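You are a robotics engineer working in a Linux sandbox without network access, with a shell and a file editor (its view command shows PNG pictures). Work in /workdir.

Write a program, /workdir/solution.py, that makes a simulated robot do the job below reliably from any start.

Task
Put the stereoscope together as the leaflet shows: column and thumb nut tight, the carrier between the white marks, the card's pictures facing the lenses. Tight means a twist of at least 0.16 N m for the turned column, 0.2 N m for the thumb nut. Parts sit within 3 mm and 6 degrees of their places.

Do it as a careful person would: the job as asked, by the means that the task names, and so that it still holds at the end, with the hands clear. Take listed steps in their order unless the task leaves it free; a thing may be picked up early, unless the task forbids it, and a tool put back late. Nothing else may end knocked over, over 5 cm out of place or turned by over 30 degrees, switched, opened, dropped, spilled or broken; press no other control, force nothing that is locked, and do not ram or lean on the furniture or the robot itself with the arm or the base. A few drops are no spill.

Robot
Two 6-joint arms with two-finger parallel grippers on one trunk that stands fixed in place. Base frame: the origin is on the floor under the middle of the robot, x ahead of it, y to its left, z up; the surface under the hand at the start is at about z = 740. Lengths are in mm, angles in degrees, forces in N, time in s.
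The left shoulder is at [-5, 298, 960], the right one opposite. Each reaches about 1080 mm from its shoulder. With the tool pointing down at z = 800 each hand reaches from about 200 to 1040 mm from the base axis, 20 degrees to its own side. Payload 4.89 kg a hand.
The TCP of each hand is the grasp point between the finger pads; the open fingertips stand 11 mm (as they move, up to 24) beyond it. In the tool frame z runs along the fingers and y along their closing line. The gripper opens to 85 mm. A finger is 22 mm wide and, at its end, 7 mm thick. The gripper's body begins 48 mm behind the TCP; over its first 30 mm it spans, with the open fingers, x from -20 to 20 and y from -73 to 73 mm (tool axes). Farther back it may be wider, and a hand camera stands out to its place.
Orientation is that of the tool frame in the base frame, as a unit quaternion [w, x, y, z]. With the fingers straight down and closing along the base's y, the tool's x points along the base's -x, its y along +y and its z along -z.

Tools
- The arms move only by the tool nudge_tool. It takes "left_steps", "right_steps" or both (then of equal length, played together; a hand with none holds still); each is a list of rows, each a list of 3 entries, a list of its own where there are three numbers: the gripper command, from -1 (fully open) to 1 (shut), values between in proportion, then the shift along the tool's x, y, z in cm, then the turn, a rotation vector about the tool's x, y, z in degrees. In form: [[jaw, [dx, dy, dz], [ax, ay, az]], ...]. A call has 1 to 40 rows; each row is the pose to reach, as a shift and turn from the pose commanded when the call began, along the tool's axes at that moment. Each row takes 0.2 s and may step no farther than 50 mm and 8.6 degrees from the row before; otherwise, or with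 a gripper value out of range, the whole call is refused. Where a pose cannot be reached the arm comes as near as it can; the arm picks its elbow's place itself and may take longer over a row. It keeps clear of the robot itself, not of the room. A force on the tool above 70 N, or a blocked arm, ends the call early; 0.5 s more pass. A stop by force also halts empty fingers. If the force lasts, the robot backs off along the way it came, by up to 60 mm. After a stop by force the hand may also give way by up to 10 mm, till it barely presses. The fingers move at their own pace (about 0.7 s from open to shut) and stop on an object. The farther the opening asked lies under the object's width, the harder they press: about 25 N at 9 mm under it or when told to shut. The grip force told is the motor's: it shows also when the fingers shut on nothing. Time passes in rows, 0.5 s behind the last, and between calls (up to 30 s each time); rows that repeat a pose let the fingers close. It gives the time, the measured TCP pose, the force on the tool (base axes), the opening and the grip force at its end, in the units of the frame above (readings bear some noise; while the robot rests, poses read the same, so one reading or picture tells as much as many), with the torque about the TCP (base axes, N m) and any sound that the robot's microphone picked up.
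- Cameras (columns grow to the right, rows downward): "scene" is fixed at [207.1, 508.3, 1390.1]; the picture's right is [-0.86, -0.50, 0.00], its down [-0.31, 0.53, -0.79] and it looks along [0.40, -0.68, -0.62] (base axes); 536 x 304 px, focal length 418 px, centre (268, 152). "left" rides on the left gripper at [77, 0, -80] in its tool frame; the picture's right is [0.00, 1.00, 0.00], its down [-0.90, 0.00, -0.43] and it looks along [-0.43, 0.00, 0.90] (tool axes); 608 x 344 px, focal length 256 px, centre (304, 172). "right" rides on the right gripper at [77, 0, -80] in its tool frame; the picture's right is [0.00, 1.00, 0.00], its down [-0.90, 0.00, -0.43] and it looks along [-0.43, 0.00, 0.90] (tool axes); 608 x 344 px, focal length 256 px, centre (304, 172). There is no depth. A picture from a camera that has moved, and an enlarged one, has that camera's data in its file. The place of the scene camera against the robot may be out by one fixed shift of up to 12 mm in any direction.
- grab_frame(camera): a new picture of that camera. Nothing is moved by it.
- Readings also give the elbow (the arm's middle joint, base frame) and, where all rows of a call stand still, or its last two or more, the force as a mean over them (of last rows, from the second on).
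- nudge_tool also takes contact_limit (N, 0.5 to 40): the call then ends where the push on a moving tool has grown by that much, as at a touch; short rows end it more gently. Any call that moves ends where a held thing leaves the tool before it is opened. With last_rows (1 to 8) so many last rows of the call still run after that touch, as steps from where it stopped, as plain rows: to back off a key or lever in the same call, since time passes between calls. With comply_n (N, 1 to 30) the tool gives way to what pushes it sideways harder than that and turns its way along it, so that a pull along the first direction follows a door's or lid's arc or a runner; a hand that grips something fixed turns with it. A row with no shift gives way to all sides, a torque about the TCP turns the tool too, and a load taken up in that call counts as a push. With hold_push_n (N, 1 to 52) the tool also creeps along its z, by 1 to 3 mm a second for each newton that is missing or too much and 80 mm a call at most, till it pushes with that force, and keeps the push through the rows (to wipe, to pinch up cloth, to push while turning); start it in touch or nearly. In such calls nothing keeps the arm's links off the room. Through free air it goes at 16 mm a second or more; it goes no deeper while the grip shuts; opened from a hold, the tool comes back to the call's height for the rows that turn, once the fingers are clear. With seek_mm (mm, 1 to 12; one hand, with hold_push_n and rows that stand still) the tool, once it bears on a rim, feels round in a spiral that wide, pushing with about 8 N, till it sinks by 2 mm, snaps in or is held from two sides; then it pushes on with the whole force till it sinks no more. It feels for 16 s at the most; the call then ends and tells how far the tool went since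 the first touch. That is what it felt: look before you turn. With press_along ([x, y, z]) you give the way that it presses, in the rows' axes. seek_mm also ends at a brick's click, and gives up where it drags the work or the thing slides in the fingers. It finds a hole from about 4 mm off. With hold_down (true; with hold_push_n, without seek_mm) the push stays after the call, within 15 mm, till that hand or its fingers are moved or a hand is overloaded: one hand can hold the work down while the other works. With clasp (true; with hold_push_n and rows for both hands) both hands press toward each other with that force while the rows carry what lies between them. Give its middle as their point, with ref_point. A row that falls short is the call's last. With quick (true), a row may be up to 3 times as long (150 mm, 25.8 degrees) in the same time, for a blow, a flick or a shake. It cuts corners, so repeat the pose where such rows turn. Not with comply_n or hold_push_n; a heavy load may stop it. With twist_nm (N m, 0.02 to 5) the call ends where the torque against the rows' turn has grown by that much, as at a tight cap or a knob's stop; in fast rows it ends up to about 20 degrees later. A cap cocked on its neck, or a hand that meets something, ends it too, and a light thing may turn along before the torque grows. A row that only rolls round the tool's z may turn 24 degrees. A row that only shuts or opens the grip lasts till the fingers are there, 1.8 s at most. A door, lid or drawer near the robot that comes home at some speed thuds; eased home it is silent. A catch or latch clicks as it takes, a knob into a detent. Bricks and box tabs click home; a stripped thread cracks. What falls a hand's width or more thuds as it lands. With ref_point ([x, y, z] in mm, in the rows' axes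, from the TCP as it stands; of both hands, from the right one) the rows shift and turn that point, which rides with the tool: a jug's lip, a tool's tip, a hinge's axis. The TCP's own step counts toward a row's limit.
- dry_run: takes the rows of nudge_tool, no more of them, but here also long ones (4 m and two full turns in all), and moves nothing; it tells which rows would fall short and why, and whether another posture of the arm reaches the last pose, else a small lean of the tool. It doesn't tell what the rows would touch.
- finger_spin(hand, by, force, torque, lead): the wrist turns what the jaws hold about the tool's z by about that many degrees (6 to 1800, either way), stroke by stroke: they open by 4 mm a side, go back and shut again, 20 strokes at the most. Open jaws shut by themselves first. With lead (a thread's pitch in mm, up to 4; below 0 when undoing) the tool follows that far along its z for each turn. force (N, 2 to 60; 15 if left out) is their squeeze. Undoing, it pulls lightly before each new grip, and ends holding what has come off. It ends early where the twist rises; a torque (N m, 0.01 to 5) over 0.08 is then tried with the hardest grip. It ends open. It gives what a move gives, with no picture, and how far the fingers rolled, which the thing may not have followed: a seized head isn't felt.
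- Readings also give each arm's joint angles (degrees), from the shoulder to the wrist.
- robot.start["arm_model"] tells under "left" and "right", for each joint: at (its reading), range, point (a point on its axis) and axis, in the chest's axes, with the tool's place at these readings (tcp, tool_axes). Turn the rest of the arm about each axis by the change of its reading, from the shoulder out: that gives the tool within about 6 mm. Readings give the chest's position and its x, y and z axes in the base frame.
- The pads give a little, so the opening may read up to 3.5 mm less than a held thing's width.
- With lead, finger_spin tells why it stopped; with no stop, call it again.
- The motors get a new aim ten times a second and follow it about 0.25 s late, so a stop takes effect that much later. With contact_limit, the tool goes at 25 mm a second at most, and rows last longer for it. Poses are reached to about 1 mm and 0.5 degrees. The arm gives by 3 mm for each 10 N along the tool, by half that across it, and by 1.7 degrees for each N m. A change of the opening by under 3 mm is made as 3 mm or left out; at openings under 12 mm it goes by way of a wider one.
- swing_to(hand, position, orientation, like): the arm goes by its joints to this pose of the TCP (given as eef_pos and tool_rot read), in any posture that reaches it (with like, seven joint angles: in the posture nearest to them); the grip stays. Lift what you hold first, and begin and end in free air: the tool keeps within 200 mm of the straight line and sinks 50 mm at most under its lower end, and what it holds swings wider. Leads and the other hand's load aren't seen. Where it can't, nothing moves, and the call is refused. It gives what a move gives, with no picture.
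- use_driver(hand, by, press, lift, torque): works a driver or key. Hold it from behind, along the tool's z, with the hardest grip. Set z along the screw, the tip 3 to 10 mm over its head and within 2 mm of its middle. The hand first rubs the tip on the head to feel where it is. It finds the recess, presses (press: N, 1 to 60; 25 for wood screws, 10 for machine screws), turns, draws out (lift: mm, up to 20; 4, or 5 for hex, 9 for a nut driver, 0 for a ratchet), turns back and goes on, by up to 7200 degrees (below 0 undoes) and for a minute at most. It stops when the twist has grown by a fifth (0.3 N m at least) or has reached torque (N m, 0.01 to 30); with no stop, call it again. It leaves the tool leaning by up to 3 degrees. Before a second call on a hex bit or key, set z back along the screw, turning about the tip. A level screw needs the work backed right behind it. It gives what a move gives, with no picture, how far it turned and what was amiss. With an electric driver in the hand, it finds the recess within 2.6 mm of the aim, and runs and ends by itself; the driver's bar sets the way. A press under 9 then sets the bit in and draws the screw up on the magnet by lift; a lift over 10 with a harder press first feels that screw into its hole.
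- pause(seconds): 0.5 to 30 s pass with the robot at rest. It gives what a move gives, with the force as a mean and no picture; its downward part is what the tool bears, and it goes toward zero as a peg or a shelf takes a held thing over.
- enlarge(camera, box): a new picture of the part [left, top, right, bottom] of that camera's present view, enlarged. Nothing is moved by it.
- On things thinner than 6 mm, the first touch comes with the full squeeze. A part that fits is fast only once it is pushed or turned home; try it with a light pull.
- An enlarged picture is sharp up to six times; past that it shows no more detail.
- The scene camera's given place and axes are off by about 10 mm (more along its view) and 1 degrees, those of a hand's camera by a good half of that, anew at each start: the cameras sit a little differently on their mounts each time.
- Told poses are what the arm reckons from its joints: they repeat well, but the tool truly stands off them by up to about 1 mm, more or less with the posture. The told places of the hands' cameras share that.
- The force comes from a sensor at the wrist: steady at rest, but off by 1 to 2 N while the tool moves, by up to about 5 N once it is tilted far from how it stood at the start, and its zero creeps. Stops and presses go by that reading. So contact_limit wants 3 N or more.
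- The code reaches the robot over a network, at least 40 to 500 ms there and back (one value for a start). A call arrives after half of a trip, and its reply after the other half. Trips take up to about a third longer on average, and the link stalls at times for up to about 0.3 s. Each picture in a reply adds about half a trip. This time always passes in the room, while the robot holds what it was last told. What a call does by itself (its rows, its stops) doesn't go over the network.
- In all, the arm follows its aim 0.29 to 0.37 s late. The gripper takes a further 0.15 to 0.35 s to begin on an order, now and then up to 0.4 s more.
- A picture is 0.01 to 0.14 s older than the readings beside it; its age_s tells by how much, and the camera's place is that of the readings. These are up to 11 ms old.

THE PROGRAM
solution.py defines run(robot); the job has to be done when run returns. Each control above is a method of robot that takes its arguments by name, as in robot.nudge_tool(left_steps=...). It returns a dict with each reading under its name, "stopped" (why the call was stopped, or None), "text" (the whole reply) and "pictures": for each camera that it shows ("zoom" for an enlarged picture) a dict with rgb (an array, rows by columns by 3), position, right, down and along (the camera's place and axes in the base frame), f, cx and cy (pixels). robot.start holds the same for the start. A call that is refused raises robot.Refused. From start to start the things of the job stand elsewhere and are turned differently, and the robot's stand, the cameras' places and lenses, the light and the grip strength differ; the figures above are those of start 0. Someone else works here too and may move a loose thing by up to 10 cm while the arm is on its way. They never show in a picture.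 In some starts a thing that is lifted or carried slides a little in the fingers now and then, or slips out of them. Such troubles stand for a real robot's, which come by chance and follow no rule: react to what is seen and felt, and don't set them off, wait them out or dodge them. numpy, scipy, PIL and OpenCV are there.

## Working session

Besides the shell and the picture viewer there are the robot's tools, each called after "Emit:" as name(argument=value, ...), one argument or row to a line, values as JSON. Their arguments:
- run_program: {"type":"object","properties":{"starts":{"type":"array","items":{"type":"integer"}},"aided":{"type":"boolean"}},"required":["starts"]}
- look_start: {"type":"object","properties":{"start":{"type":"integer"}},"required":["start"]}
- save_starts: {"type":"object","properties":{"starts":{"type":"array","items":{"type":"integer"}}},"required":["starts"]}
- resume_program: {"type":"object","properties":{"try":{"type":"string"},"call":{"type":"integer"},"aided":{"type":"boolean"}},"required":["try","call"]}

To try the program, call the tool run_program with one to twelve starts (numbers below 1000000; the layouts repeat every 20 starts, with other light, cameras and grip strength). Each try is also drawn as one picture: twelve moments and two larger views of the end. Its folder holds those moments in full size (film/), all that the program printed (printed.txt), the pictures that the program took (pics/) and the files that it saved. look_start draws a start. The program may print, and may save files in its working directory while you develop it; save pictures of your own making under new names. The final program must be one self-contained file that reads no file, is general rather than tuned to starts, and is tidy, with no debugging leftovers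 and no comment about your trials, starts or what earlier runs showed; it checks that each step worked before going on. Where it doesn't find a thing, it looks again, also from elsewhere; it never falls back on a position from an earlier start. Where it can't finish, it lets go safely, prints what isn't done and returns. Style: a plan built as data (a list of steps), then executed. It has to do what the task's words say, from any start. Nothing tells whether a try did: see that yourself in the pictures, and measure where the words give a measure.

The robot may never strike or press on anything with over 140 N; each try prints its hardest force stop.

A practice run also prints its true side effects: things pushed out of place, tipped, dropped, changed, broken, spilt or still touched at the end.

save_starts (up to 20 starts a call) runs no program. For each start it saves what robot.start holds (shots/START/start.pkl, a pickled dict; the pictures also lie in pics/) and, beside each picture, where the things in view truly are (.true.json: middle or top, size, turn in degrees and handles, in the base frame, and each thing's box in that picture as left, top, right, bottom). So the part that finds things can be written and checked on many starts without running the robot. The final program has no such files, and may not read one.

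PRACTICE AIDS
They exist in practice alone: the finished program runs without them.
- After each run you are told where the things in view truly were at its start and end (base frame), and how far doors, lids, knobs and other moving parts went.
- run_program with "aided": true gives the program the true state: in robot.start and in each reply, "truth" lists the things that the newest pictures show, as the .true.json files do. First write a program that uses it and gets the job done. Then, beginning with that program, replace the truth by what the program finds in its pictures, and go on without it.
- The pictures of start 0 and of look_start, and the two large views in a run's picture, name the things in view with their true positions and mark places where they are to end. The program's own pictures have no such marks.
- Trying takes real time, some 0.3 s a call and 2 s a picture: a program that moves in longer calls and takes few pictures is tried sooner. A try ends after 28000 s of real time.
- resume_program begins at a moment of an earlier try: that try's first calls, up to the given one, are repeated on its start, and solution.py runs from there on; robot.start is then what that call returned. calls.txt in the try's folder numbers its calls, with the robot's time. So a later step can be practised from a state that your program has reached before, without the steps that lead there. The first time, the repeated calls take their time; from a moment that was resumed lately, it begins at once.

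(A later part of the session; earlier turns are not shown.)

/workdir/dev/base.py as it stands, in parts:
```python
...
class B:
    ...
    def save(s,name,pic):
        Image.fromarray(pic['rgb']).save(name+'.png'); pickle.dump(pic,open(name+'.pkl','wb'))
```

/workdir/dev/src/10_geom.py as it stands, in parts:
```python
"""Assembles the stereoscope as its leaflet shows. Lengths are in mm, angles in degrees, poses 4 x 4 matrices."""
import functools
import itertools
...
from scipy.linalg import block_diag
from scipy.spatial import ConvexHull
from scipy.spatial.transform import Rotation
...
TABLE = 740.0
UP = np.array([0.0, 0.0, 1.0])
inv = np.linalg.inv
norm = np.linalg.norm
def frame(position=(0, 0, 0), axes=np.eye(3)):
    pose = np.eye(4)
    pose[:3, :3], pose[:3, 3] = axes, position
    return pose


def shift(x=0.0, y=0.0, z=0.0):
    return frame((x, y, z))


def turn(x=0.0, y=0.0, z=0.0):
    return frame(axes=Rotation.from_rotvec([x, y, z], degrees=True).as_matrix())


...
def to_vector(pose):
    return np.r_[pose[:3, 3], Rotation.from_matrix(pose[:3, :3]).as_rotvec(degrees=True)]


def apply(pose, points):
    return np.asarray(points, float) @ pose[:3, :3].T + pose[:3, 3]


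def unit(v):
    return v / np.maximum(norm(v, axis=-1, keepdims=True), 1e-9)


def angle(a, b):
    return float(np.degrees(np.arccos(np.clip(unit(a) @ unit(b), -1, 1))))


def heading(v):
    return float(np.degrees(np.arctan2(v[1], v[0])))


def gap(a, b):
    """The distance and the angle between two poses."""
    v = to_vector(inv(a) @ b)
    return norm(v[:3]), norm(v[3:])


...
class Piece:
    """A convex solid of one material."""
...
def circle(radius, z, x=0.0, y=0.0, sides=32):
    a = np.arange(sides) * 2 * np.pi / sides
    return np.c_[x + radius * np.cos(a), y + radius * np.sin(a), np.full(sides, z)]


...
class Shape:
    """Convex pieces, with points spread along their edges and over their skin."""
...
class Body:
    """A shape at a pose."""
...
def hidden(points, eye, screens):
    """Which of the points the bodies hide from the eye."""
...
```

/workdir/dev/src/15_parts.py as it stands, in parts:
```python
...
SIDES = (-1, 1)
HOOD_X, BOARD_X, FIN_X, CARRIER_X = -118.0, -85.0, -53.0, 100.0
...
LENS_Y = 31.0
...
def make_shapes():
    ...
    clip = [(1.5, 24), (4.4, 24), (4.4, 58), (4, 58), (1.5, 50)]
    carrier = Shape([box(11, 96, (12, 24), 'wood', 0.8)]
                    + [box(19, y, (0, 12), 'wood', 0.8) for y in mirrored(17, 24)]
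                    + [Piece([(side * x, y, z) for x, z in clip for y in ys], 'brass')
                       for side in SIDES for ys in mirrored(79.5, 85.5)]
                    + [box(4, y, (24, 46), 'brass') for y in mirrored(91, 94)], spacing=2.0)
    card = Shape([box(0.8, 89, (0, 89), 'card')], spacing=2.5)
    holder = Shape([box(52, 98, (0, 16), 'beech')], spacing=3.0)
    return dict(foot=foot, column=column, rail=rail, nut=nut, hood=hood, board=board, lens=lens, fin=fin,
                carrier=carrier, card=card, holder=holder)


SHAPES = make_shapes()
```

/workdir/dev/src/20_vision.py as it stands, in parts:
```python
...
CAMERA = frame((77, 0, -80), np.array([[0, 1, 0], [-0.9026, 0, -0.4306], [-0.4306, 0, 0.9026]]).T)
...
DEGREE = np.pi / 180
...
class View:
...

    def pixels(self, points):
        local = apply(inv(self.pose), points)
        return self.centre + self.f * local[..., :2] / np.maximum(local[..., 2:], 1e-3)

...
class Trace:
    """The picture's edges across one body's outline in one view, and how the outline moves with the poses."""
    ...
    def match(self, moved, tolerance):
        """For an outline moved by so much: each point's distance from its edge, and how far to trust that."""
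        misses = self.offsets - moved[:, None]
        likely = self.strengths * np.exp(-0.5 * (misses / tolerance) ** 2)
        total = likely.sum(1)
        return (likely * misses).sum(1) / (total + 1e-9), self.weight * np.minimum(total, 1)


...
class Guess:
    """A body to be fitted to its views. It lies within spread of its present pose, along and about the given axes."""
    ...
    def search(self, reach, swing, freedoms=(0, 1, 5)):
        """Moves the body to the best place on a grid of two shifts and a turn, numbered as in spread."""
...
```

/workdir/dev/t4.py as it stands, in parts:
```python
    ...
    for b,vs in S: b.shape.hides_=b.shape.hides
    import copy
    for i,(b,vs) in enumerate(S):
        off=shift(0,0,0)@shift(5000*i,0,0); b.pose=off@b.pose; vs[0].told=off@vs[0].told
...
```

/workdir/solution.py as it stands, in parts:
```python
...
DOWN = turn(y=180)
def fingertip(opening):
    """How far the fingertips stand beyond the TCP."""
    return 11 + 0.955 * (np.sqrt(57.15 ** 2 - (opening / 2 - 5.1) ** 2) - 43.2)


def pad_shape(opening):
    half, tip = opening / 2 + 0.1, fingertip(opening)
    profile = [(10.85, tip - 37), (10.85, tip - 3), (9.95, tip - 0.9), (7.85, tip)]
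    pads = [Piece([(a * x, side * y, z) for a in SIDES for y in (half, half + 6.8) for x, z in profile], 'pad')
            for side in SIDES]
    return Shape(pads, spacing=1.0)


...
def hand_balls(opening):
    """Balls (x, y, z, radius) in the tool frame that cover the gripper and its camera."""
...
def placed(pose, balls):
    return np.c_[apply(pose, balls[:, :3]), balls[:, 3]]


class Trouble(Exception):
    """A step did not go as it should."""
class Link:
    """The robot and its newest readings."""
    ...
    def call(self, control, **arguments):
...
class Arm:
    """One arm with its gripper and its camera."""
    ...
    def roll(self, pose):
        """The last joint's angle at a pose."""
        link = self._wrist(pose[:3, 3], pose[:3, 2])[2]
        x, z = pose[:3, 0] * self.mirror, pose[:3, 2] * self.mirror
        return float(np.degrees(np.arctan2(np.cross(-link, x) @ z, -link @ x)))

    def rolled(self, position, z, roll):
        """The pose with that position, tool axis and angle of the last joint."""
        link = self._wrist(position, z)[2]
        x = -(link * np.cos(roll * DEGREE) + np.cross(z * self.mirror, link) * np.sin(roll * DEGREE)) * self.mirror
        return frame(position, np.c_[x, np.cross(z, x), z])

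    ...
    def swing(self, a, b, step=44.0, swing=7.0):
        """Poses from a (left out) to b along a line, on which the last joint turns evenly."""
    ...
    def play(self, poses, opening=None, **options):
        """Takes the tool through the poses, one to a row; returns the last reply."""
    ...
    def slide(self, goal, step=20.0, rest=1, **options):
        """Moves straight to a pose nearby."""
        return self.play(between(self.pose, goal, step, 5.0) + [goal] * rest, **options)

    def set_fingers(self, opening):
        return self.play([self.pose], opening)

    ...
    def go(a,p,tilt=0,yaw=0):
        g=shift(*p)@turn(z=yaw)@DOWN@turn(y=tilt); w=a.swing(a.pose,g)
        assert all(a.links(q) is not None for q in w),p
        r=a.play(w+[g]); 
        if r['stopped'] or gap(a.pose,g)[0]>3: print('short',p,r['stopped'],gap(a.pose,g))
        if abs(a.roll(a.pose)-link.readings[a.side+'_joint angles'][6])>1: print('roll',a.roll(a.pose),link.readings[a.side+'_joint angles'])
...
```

View /workdir/dev/t.png

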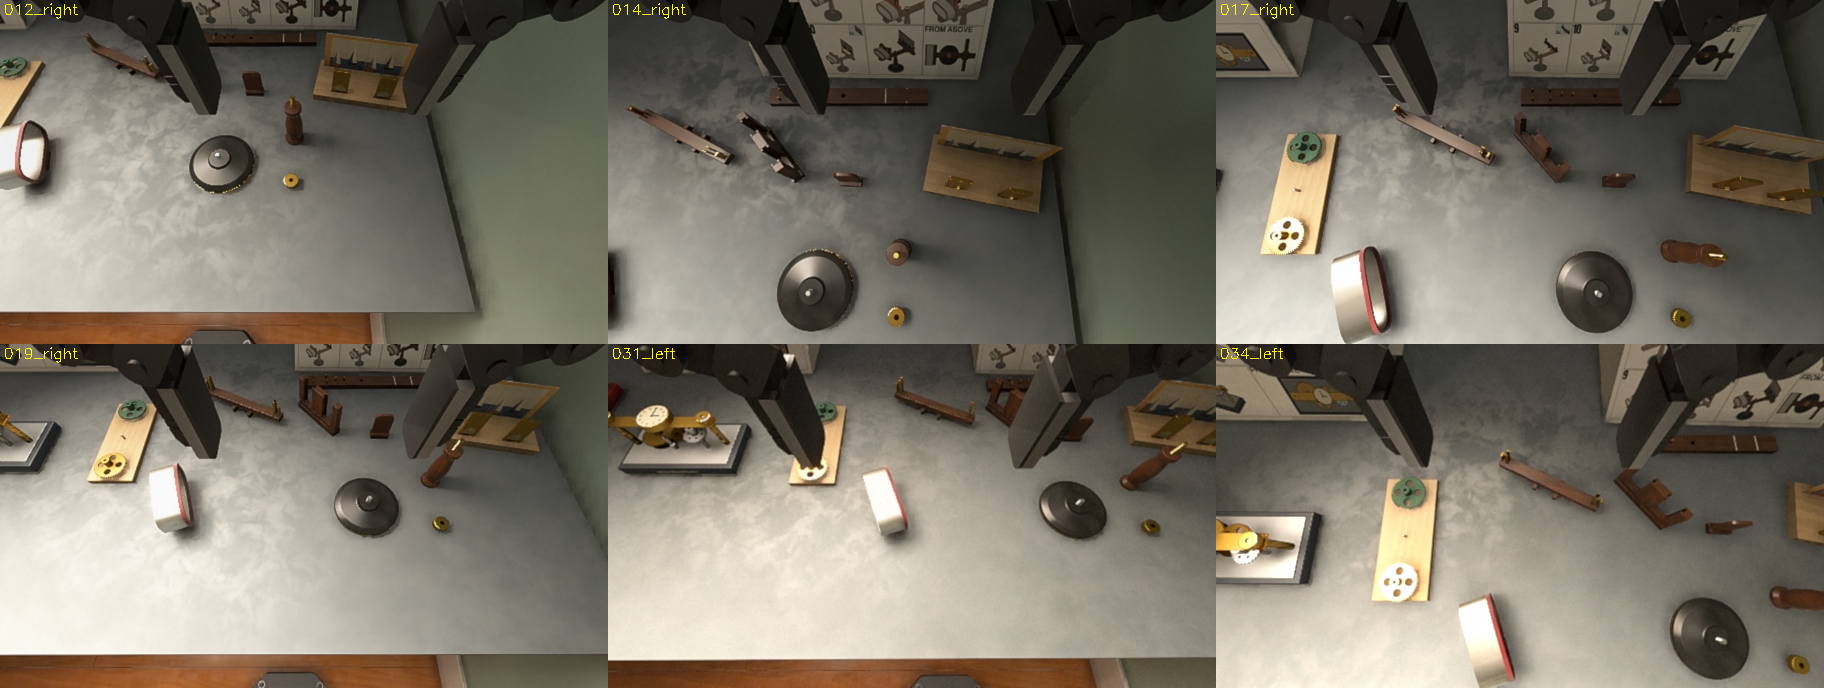

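```bash
cd /workdir; python3 - <<'E'
s=open('dev/src/20_vision.py').read()
s=s.replace('''    def pixels(self, points):''','''    def from_tool(self):
        """The same view in the tool's frame, for things that ride with the tool."""
        view, back = copy.copy(self), inv(self.tool)
        view.told, view.tool = CAMERA, np.eye(4)
        view.screens = [replace(body, pose=back @ body.pose) for body in self.screens]
        return view

    def pixels(self, points):''')
open('dev/src/20_vision.py','w').write(s)
s=open('dev/src/10_geom.py').read()
s=s.replace("import functools","import copy\nimport functools")
open('dev/src/10_geom.py','w').write(s)
s=open('dev/src/15_parts.py').read()
s=s.replace('''    return dict(foot''','''    leaflet = Shape([Piece([(x, side * 210, z) for side in SIDES for x, z in ((0, 0), (153, 265), (193, 0))], 'paper')],
                    spacing=8.0)
    return dict(leaflet=leaflet, foot''').replace("hood=hood, board=board, lens=lens, fin=fin,\n                carrier","hood=hood, board=board,\n                lens=lens, fin=fin, carrier")
s+='''

@dataclass(frozen=True)
class Hold:
    """A way to grip a part: the pads' middle, the closing line, the width there and how far the tips go past it."""
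    point: tuple
    closing: tuple
    width: float
    reach: float
    cost: float = 0.0
    leans: tuple = (0, 12, -12, 24, -24, 36, -36)
    fitting: bool = True

    def tool(self, lean, flip):
        """The tool's pose in the part's frame, leaning about the closing line."""
        y = np.array(self.closing, float) * flip
        z = Rotation.from_rotvec(np.array(self.closing, float) * lean, degrees=True).apply(-UP)
        return frame(self.point + z * (self.reach - fingertip(self.width)), np.c_[np.cross(y, z), y, z])


X, Y = (1, 0, 0), (0, 1, 0)
STEEP = (0, 15, -15, 30, -30, 45, -45, 60, -60)
HOLDS = dict(
    column=[Hold((0, 0, 75), Y, 30, 18, leans=(0,)), Hold((0, 0, 42), Y, 32, 8, 1, STEEP, False)],
    rail=[Hold((x, 0, 8), Y, 32, reach, abs(x - 12) / 60 + (5.5 - reach) / 10)
          for x in (12, 35, -15, 60) for reach in (5.5, 3, 0.5)],
    nut=[Hold((0, 0, 9), Y, 26.5, 5.5, leans=(0,)), Hold((0, 0, 9), Y, 26.5, 2.5, 1, fitting=False)],
    hood=[Hold((0, 0, 60), X, 47, 14)],
    board=[Hold((0, 0, 69), X, 14, reach, (5 - reach) / 5) for reach in (5, 3, 1)]
    + [Hold((0, 0, 60), Y, 35, 8, 1, STEEP, False)],
    lens=[Hold((0, 0, 60), X, 6, reach, (11 - reach) / 30) for reach in (11, 4, 2, 0)],
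    fin=[Hold((0, 0, 46), Y, 6, reach, (12 - reach) / 30) for reach in (12, 4)],
    carrier=[Hold((0, y, 19), X, 22, reach, abs(y) / 60 + (4.5 - reach) / 5)
             for y, reach in ((0, 4.5), (0, 2), (42, 4.5), (-42, 4.5))],
    card=[Hold((0, y, 78), X, 1.6, 10, abs(y) / 60) for y in (0, 30, -30)])
TURNS = dict(column=12, nut=12, foot=12, board=2, lens=2, fin=2, carrier=2, holder=2)


def likenesses(kind):
    """The turns about its upright axis that leave a part looking the same."""
    count = TURNS.get(kind, 1)
    return [turn(z=360 * i / count) for i in range(count)]


@dataclass(frozen=True)
class Step:
    """A step of the leaflet: a part goes down by depth onto its base, where it then sits at seat."""
    part: str
    base: str
    seat: tuple
    depth: float
    twist: float = 0.0


PLAN = [Step('column', 'foot', (0, 0, 26), 12, twist=0.16),
        Step('rail', 'column', (0, 0, 95), 23),
        Step('nut', 'rail', (0, 0, 12), 11, twist=0.2),
        Step('hood', 'rail', (HOOD_X, 0, 12), 10),
        Step('board', 'rail', (BOARD_X, 0, 12), 10),
        Step('lens 1', 'board', (0, LENS_Y, 20), 54),
        Step('lens 2', 'board', (0, -LENS_Y, 20), 54),
        Step('fin', 'rail', (FIN_X, 0, 12), 10),
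        Step('carrier', 'rail', (CARRIER_X, 0, 0), 12),
        Step('card', 'carrier', (0, 0, 24), 34)]

'''
open('dev/src/15_parts.py','w').write(s)
E
cat > dev/src/40_room.py <<'E'
# ----------------------------------------------------------------------------------------------------------------
# Planning: free ways, grips and viewpoints
# ----------------------------------------------------------------------------------------------------------------

def raised(pose, height):
    return shift(z=height) @ pose


def approach_width(hold):
    return round(hold.width + 14)


@functools.cache
def load_balls(shape):
    points = np.vstack([shape.corners[::1 + len(shape.corners) // 120], shape.skin[::1 + len(shape.skin) // 150]])
    return np.c_[points, np.zeros(len(points))]


@dataclass
class Grasp:
    """How an arm takes a part (the part then lying at start), and the pose in which it is to leave it."""
    arm: Arm
    hold: Hold
    tool: np.ndarray
    start: np.ndarray
    end: np.ndarray
    cost: float


class Room:
    """What stands on the table, and where the arms may go."""
    HOVER = 70.0

    def __init__(self, arms):
        self.arms, self.bodies, self.wall = arms, {}, -570.0

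    def others(self, *left_out):
        busy = list(left_out) + [arm.held for arm in self.arms]
        return [body for body in self.bodies.values() if not any(body is b for b in busy)]

    def clearance(self, balls, bodies):
        middle = (balls[:, :3].min(0) + balls[:, :3].max(0)) / 2
        radius = (norm(balls[:, :3] - middle, axis=1) + balls[:, 3]).max() + 40
        return min([(balls[:, 2] - balls[:, 3]).min() - TABLE, (balls[:, 1] - balls[:, 3]).min() - self.wall - 8]
                   + [b.clearance(balls) for b in bodies if norm(b.middle - middle) < radius + b.shape.radius])

    def room_at(self, arm, pose, opening, bodies, load=None):
        """How much room there is round an arm, its hand and its load (balls in the tool frame) at a pose."""
        links = arm.links(pose)
        if links is None:
            return -100.0
        least = min(self.clearance(links, bodies) - 3,
                    self.clearance(placed(pose, hand_balls(round(opening))), bodies))
        return least if load is None else min(least, self.clearance(placed(pose, load), bodies))

    def route(self, arm, goal, start=None):
        """Poses that lead the arm and what it holds to the goal, or None."""
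        start = arm.pose if start is None else start
        bodies, opening = self.others(), arm.opening
        load = None if arm.held is None else placed(arm.grip, load_balls(arm.held.shape))
        other = self.arms[1 - self.arms.index(arm)]
        still = placed(other.pose, hand_balls(85)[hand_balls(85)[:, 3] > 6])
        still = still if other.links(other.pose) is None else np.vstack([still, other.links(other.pose)])

        def room(pose):
            least = self.room_at(arm, pose, opening, bodies, load)
            if least > -100:
                moving = np.vstack([arm.links(pose), placed(pose, np.array([(0, 0, -30, 80), (60, 0, -90, 60)]))])
                least = min(least, (cdist(moving[:, :3], still[:, :3]) - moving[:, 3:] - still[:, 3]).min() - 10)
            return least

        def above(pose, height):
            pose = raised(pose, max(0.0, height - pose[2, 3]))
            inward = unit((arm.base - pose[:3, 3]) * (1, 1, 0))
            return next((p for p in (shift(*inward * d) @ pose for d in range(0, 200, 20)) if arm.links(p) is not None),
                        pose)

        ends = [min(15.0, room(pose)) - 1.5 for pose in (start, goal)]
        top = max(start[2, 3], goal[2, 3])
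        centre = arm.rolled(np.array([560, arm.base[1] * 0.45, 1120]), -UP, (arm.roll(start) + arm.roll(goal)) / 2)
        detours = [[]] + [[above(start, top + h), above(goal, top + h)] for h in (0, 40, 90, 150, 220)]
        detours += [[above(start, h), centre, above(goal, h)] for h in (top + 40, 1060, 1130)]
        for detour, least in itertools.product(detours, (13.5,)):
            corners = [start] + detour + [goal]
            legs = [(a, b) for a, b in zip(corners, corners[1:]) if max(gap(a, b)) > 0.5] or [(start, goal)]
            checks = (pose for a, b in legs for pose in arm.swing(a, b, 16, 6))
            if all(room(pose) >= min([least] + [end for end, at in zip(ends, (start, goal))
                                                if norm(at[:2, 3] - pose[:2, 3]) < 80]) for pose in checks):
                return [pose for a, b in legs for pose in arm.swing(a, b, 44 if load is None else 36) + [b]]
        return None

    def handling_cost(self, arm, hold, tool, part, pose, rise, bodies):
        """The cost of gripping or releasing a part at a pose and moving it up from there, or None if that won't go."""
        at = pose @ tool
        lean, slant = angle(at[:3, 2], -UP), abs(at[2, 1])
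        if lean > 62 or slant > 0.35 or any(arm.links(raised(at, h)) is None for h in (0, rise)):
            return None
        opening = approach_width(hold)
        away = at @ shift(z=-self.HOVER)
        least = self.room_at(arm, at, hold.width, bodies)
        for pose_there, width, near in ((at, opening, bodies + [replace(part, pose=pose)]), (away, opening, bodies),
                                        (at @ shift(z=-self.HOVER / 2), opening, bodies),
                                        (raised(at, rise), hold.width, bodies)):
            if least < 1.4:
                return None
            least = min(least, self.room_at(arm, pose_there, width, near))
        if least < 1.4:
            return None
        return lean / 60 + 3 * slant + (abs(arm.roll(at)) / 200) ** 2 + max(0.0, 5 - least) / 20

    def grasp(self, part, ends, rise, bodies, fitting=True, start=None):
        """The best way to bring a part from where it lies to one of the poses in ends, or None."""
        start = part.pose if start is None else start
        turns = likenesses(part.kind)
        options = [(hold.cost + abs(lean) / 60 + (arm.side == 'left') * 0.3, arm, hold, lean, flip)
                   for arm in self.arms for hold in HOLDS[part.kind] if hold.fitting or not fitting
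                   for lean in hold.leans for flip in (SIDES if len(turns) == 1 else [1])]
        best = None
        for cost, arm, hold, lean, flip in sorted(options, key=lambda option: option[0]):
            if best and cost > best.cost - 0.3:
                break
            tool, chosen = hold.tool(lean, flip), []
            for poses, lift in (([start], 40.0), (ends, rise)):
                rated = [(self.handling_cost(arm, hold, tool, part, p @ t, lift, bodies), p @ t)
                         for p in poses for t in turns]
                rated = [r for r in rated if r[0] is not None]
                if not rated:
                    break
                chosen.append(min(rated, key=lambda r: r[0]))
            else:
                total = cost + chosen[0][0] + chosen[1][0]
                if not best or total < best.cost:
                    best = Grasp(arm, hold, tool, chosen[0][1], chosen[1][1], total)
        return best

    def viewpoints(self, arm, body, earlier=(), distance=None):
        """Tool poses from which the arm's camera sees a body well and from a new side, the best first."""
        distance = distance or max(210.0, 1.5 * body.shape.radius)
        bodies, rated = self.others(), []
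        points = apply(body.pose, body.shape.at[::1 + len(body.shape.at) // 60])
        for bearing, lean, extra in itertools.product(range(0, 360, 30), (0, -20, 16), (0, 80)):
            axes = turn(z=bearing) @ DOWN @ turn(y=lean)
            along = (axes @ CAMERA)[:3, 2]
            eye = body.middle - along * (distance + extra)
            pose = shift(*(eye - (axes @ CAMERA)[:3, 3])) @ axes
            if arm.links(pose) is not None:
                novelty = min([angle(along, body.middle - view.pose[:3, 3]) for view in earlier] + [45]) / 45
                effort = abs(arm.roll(pose) - arm.roll(arm.pose)) / 400 + abs(lean) / 100 + extra / 200
                rated.append((effort - novelty + 2 * hidden(points, eye, self.others(body)).mean(), pose))
        for _, pose in sorted(rated, key=lambda r: r[0]):
            if self.room_at(arm, pose, arm.opening, bodies) > 15:
                yield pose


E
sed -i 's/^from scipy.spatial import ConvexHull/from scipy.spatial import ConvexHull\nfrom scipy.spatial.distance import cdist/' dev/src/10_geom.py
cat > dev/src/50_job.py <<'E'
# ----------------------------------------------------------------------------------------------------------------
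# The work
# ----------------------------------------------------------------------------------------------------------------

STANDING = (5, 5, 0.6, 0.15, 0.15, 5)
LEANING = (5, 5, 0.6, 2, 2, 5)
FREE = (5, 5, 5, 4, 4, 5)
IN_HAND = (3, 0.4, 3, 0.8, 4, 0.8)
PARKED = dict(left=shift(380, 380, 1130) @ DOWN, right=shift(380, -360, 1130) @ DOWN)


class Bench:
    """Looking, moving, taking and setting down."""

    def __init__(self, robot):
        self.link = Link(robot)
        self.right, self.left = Arm(self.link, 'right'), Arm(self.link, 'left')
        self.room = Room([self.right, self.left])
        self.bodies = self.room.bodies
        self.pad_views = dict(left=[], right=[])

    def park(self, arm):
        if gap(arm.pose, PARKED[arm.side])[0] > 20:
            self.follow(arm, self.room.route(arm, PARKED[arm.side]))

    def follow(self, arm, route):
        if route is None:
            raise Trouble(f'there is no free way for the {arm.side} arm')
        reply = arm.play(route + route[-1:])
        if reply['stopped']:
            raise Trouble(f'the {arm.side} arm was stopped: {reply["stopped"]}')
        if gap(arm.pose, route[-1])[0] > 6:
            raise Trouble(f'the {arm.side} arm fell short')

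    def travel(self, arm, goal):
        self.park(self.left if arm is self.right else self.right)
        self.follow(arm, self.room.route(arm, goal))

    def picture(self, arm, *bodies, margin=8.0):
        """A view of the bodies from where the hand is."""
        if arm.held is not None:
            arm.held.pose = arm.pose @ arm.grip
        corners = np.array(list(itertools.product(SIDES, SIDES, [0]))) * margin
        points = np.vstack([apply(b.pose, b.shape.corners) + c for b in bodies for c in corners]) if bodies else None
        view = arm.picture(list(self.bodies.values()), points)
        if arm.held is not None:
            arm.held.pose = view.tool @ arm.grip
        return view

    def calibrate(self, arm):
        """Finds how the camera sits, from the finger pads at two openings."""
        for opening in (30, 70):
            arm.set_fingers(opening)
            pads = Body(pad_shape(arm.opening), arm.pose)
            view = arm.picture([], apply(pads.pose, np.vstack([pads.shape.corners + (0, s * 12, s * 8) for s in SIDES])))
            view = view.from_tool()
            view.screens = []
            self.pad_views[arm.side].append(Guess(replace(pads, pose=np.eye(4)), [view], (0.02, 0.05, 0.05, 0.02, 0.02, 0.02)))
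        return fit(self.pad_views[arm.side], (14, 10, 7, 5, 3, 2, 1.5, 1, 0.7), arm.mount)

    def look_round(self, arm, body, count, earlier=()):
        """Views of a body from that many new sides."""
        views = []
        self.park(self.left if arm is self.right else self.right)
        for _ in range(count):
            routes = (self.room.route(arm, pose) for pose in
                      itertools.islice(self.room.viewpoints(arm, body, list(earlier) + views), 8))
            self.follow(arm, next((route for route in routes if route), None))
            views.append(self.picture(arm, body, margin=12))
        return views

    def locate(self, body, views, spread=STANDING, reach=6.0):
        """Fits a body that is expected within reach of its pose; returns the share of its outline that was found."""
        guess = Guess(body, views, spread)
        if reach > 3:
            guess.search(reach, 0 if TURNS.get(body.kind, 1) > 2 and body.pose[2, 2] > 0.9
                         else min(10.0, reach / body.shape.radius / DEGREE))
        return fit([guess], (2.0, 1.2, 0.8))[0]

    def locate_held(self, arm, views, reach=2.0):
        """Fits the pose of the held part in the hand."""
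        part = replace(arm.held, pose=arm.grip.copy())
        views = [view.from_tool() for view in views]
        for view in views:
            view.screens = [body for body in view.screens if body.kind != part.kind]
        guess = Guess(part, views, IN_HAND, shift(z=fingertip(arm.opening) - 6))
        if reach > 3:
            guess.search(reach, 8, (0, 2, 4))
        share = fit([guess], (2.0, 1.2, 0.8))[0]
        arm.grip = part.pose
        return share

    def take(self, part, grasp):
        arm, opening = grasp.arm, approach_width(grasp.hold)
        part.pose = grasp.start
        self.travel(arm, part.pose @ grasp.tool @ shift(z=-Room.HOVER))
        arm.set_fingers(opening)
        spread = LEANING if part.kind in ('lens', 'card') else STANDING
        views = [self.picture(arm, part)]
        share = self.locate(part, views, spread)
        arm.slide(part.pose @ grasp.tool @ shift(z=-12), contact_limit=8)
        arm.slide(part.pose @ grasp.tool, step=3, contact_limit=6)
        views.append(self.picture(arm, part))
        share = self.locate(part, views, spread, 2)
        arm.set_fingers(0)
        arm.held, arm.grip = part, inv(views[-1].tool) @ part.pose
        arm.slide(raised(arm.pose, 40), step=8)
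        share = self.locate_held(arm, [self.picture(arm, part)])

    def release(self, arm, hold):
        arm.held.pose = arm.pose @ arm.grip
        arm.set_fingers(approach_width(hold))
        arm.held = None
        arm.slide(arm.pose @ shift(z=-Room.HOVER))


E
cat > dev/harness.py <<'E'

# ---- development harness ----
import pickle, time, os
from PIL import Image
np.set_printoptions(precision=2,suppress=True,linewidth=170)
NAMES={'leaflet':'leaflet','iron foot':'foot','slide rail':'rail','eye hood':'hood','lens board':'board','framed lens':'lens','dividing fin':'fin','card carrier':'carrier','stereo card':'card','turned column':'column','thumb nut':'nut','slotted holder':'holder'}
def truebody(t):
    k=NAMES[t['name']]; s=SHAPES[k]
    T=shift(*t['centre'])@turn(z=t['yaw']+(90 if k in('holder','leaflet') else 0))
    if t['tilt']>45 and k=='column': T=T@turn(y=t['tilt'])
    return Body(s,T@shift(*-s.middle),k)
def aided_bodies(truth):
    out={}
    for t in sorted(truth,key=lambda t:-t['centre'][1]):
        if t['name'] in NAMES:
            b=truebody(t); out[b.kind if b.kind!='lens' else 'lens 2' if 'lens 1' in out else 'lens 1']=b
    return out
def overlay(view,bodies,label=''):
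    im=(255*(view.rgb/255.)**0.7).astype(np.uint8)
    for b in bodies:
        t=Trace(view,b,1.0)
        if not t.count: continue
        m,tr=t.match(np.zeros(t.count),max(.5,1/t.scale))
        for p,w in zip(t.pixels,tr/t.weight):
            cv2.circle(im,tuple(int(round(v*16)) for v in p),12,(0,255,0) if w>.4 else (255,0,255),-1,cv2.LINE_AA,4)
    im=im[::-1,::-1].copy(); cv2.putText(im,label,(3,14),0,0.5,(255,255,0),1)
    return im
_fit=fit; COUNT=[0,0]
def fit(guesses,reaches=(3.0,1.5,1.0),mount=None):
    r=_fit(guesses,reaches,mount)
    if len(guesses)==1 and guesses[0].views and QUIET[0]==0:
        g=guesses[0]; COUNT[0]+=1
        d=to_vector(inv(g.axes)@g.body.pose@inv(g.pose)@g.axes)
        print(f'  fit#{COUNT[0]} {g.body.kind} n={len(g.views)} share={r[0]:.2f} d={d} at={g.body.pose[:3,3]} yaw={heading(g.body.pose[:3,0]):.1f} tilt={angle(g.body.pose[:3,2],UP):.1f}')
        Image.fromarray(overlay(g.views[-1],[g.body],f'{COUNT[0]} {g.body.kind} {r[0]:.2f}')).save(f'fit{COUNT[0]:03d}.jpg',quality=90)
    return r
QUIET=[0]
_call=Link.call
def _logged(self,control,**k):
    r=_call(self,control,**k); COUNT[1]+=1
    if control not in('enlarge','grab_frame'):
        side='left' if 'left_steps' in k or k.get('hand')=='left' else 'right'
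        opt={a:b for a,b in k.items() if not a.endswith('_steps')}
        if opt or r['stopped']:
            extra=[l for l in r['text'].split('\n') if not l.startswith(('left_','right_','chest','time_s','left joints','right joints'))]
            print(f"  call{COUNT[1]} t={r['time_s']} {control} {opt} pos={r[side+'_eef_pos']} F={r[side+'_wrist_force']} T={r[side+'_ft_torque']} o={r[side+'_opening']} | {r['stopped']} | {extra}")
    return r
Link.call=_logged
E
cat > dev/e3.py <<'E'
def run(robot):
    b=Bench(robot); R=b.right
    b.bodies.update(aided_bodies(robot.start['truth']))
    b.bodies['leaflet']=Body(SHAPES['leaflet'],shift(950,-230,740),'leaflet'); b.bodies['holder']=Body(SHAPES['holder'],b.bodies['card'].pose@shift(-35,0,-5.5),'holder')
    b.park(b.left); b.travel(R,shift(480,-250,1050)@DOWN)
    print(b.calibrate(R),to_vector(R.mount.pose))
    foot,col=b.bodies['foot'],b.bodies['column']
    vs=b.look_round(R,foot,3); b.locate(foot,vs)
    for v in vs: b.locate(replace(foot),[copy.copy(v)] if False else [v],reach=2) if False else None
    g=Guess(foot,vs,STANDING); print(fit(b.pad_views['right']+[g],(1.5,1,.7),R.mount),to_vector(R.mount.pose),foot.pose[:3,3])
    t=time.time(); gr=b.room.grasp(col,[foot.pose@shift(0,0,26)],40,b.room.others(col)); print(gr.cost,gr.hold,time.time()-t)
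    b.take(col,gr); print('opening',R.opening,R.force)
    seat=gr.end
    for h in (40,18):
        goal=raised(seat,h)@inv(R.grip)
        b.travel(R,goal) if h==40 else R.slide(goal)
        v=b.picture(R,col,foot); print('off',to_vector(inv(goal)@v.tool))
        b.locate_held(R,[v]); old=foot.pose; b.locate(foot,[v],reach=2); seat=foot.pose@inv(old)@seat
    R.slide(raised(seat,15)@inv(R.grip))
    R.slide(raised(seat,2)@inv(R.grip),step=1,contact_limit=4)
    print('height',(R.pose@R.grip)[2,3]-seat[2,3], COUNT)
    pickle.dump((b.bodies,R.grip,R.mount.pose,seat),open('state.pkl','wb'))
    for i in range(4):
        r=b.link.call('finger_spin',hand='right',by=1080,force=20,torque=0.22,lead=1.25)
        print([t for t in r.get('truth',[]) if t['name'] in('turned column','iron foot')])
        v=b.picture(R,col,foot); print([t for t in b.link.readings['truth'] if t['name'] in('turned column','iron foot')])
        print('height',(R.pose@R.grip)[2,3]-seat[2,3])
        if 'tight' in r['text'] or 'twist' in r['text']: break
E
cat dev/src/[0-9]*.py dev/harness.py dev/e3.py > solution.py; python3 -c "import solution"
```

```text
(no output)
```

Emit:
run_program(
  starts=[1],
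  aided=true,
)

```text
start 1: the program crashed; ended at 51 s after 27 calls; force stops 0; side effects: stereo column is still touched; picture: runs/008_start1/film.png
truly, at the start (base frame, mm): iron foot middle [572.0, -172.0, 759.0], turned -26.0 degrees; slide rail middle [912.0, -205.0, 751.0], turned -90.0 degrees; eye hood middle [574.0, 179.0, 771.0], turned 109.0 degrees; lens board middle [798.0, -88.0, 777.0], turned -51.0 degrees; framed lens middle [737.0, -399.0, 779.0], turned -11.0 degrees; framed lens middle [719.0, -487.0, 779.0], turned -11.0 degrees; dividing fin middle [748.0, -218.0, 770.0], turned 87.0 degrees; card carrier middle [827.0, 80.0, 769.0], turned -27.0 degrees; stereo card middle [797.0, -457.0, 790.0], turned -11.0 degrees; turned column middle [632.0, -306.0, 799.0], turned -74.0 degrees; thumb nut middle [534.0, -302.0, 747.0], turned -98.0 degrees; new wheel middle [655.0, 325.0, 764.0], turned -90.0 degrees; peg board middle [730.0, 325.0, 752.0], turned -90.0 degrees; corroded wheel middle [805.0, 325.0, 764.0], turned -90.0 degrees
truly, at the end (base frame, mm): iron foot middle [572.0, -172.0, 759.0], turned -26.0 degrees; slide rail middle [912.0, -205.0, 751.0], turned -90.0 degrees; eye hood middle [574.0, 179.0, 771.0], turned 109.0 degrees; lens board middle [798.0, -88.0, 777.0], turned -51.0 degrees; framed lens middle [737.0, -399.0, 779.0], turned -11.0 degrees; framed lens middle [719.0, -487.0, 779.0], turned -11.0 degrees; dividing fin middle [748.0, -218.0, 770.0], turned 87.0 degrees; card carrier middle [827.0, 80.0, 769.0], turned -27.0 degrees; stereo card middle [797.0, -457.0, 790.0], turned -11.0 degrees; turned column middle [571.0, -170.0, 837.0], turned -55.0 degrees; thumb nut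 middle [534.0, -302.0, 747.0], turned -98.0 degrees; slotted holder middle [763.0, -450.0, 748.0], turned -101.0 degrees
=-25.3 tilt=0.0
[0.6810900047485104, 0.7236725859131671, 0.7967189082429695] [ 3.2  -3.34 -2.22 -0.16  0.25 -0.03] [ 571.14 -170.61  739.54]
0.005905382161086164 Hold(point=(0, 0, 75), closing=(0, 1, 0), width=30, reach=18, cost=0.0, leans=(0,), fitting=True) 0.18909215927124023
  fit#2 column n=1 share=0.69 d=[-1.31  1.   -0.32  0.   -0.05  0.11] at=[ 630.75 -305.    739.68] yaw=-13.9 tilt=0.1
  call16 t=34.1 nudge_tool {'contact_limit': 8} pos=[630.5, -305.0, 832.0] F=[0.3, 0.2, 0.5] T=[-0.03, 0.05, -0.01] o=44.5 | None | []
  call17 t=36.1 nudge_tool {'contact_limit': 6} pos=[630.6, -305.2, 820.1] F=[0.0, 0.0, 0.2] T=[-0.01, 0.01, 0.0] o=44.5 | None | []
  fit#3 column n=2 share=0.73 d=[ 0.17 -0.16 -0.87  0.   -0.06 -0.44] at=[ 630.97 -305.15  738.81] yaw=-14.3 tilt=0.1
  fit#4 column n=1 share=0.79 d=[-1.15  0.69  1.98 -0.2   0.41 -0.06] at=[-1.31 -0.25 82.91] yaw=-179.7 tilt=179.4
opening 28.8 [ 0.2  0.1 -0.4]
off [ 0.23  1.1   1.2   0.1  -0.08  0.35]
  fit#5 column n=1 share=0.72 d=[-0.06  0.01  0.02  0.02  0.17  0.01] at=[-1.18 -0.26 82.93] yaw=-179.7 tilt=179.3
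  fit#6 foot n=1 share=0.82 d=[-0.15  0.39 -0.32  0.01 -0.01  0.18] at=[ 571.   -170.22  739.23] yaw=-25.6 tilt=0.0
off [0.18 1.33 0.21 0.13 0.1  0.05]
  fit#7 column n=1 share=0.74 d=[ 0.2   0.01 -0.19 -0.01  0.04  0.04] at=[-0.93 -0.25 82.74] yaw=-179.6 tilt=179.2
  fit#8 foot n=1 share=0.79 d=[ 0.19 -0.27 -0.1  -0.   -0.01  0.13] at=[ 571.19 -170.49  739.13] yaw=-25.5 tilt=0.0
  call27 t=51.0 nudge_tool {'contact_limit': 4} pos=[569.1, -170.3, 858.0] F=[0.2, -0.4, 0.4] T=[0.05, 0.06, 0.0] o=28.8 | stopped in row 8 (right hand): the force on the tool changed by as much as was asked; the commanded pose now lies on the row's line, as far along as the tool got | ["stopped in row 8 (right hand): the force on the tool changed by as much as was asked; the commanded pose now lies on the row's line, as far along as the tool got"]
height 10.138880030002042 [8, 27]
Traceback (most recent call last):
  File "solution.py", line 1098, in run
    pickle.dump((b.bodies,R.grip,R.mount.pose,seat),open('state.pkl','wb'))
    ~~~~~~~~~~~^^^^^^^^^^^^^^^^^^^^^^^^^^^^^^^^^^^^^^^^^^^^^^^^^^^^^^^^^^^^
_pickle.PicklingError: Can't pickle <class '<run_path>.Body'>: import of module '<run_path>' failed
```

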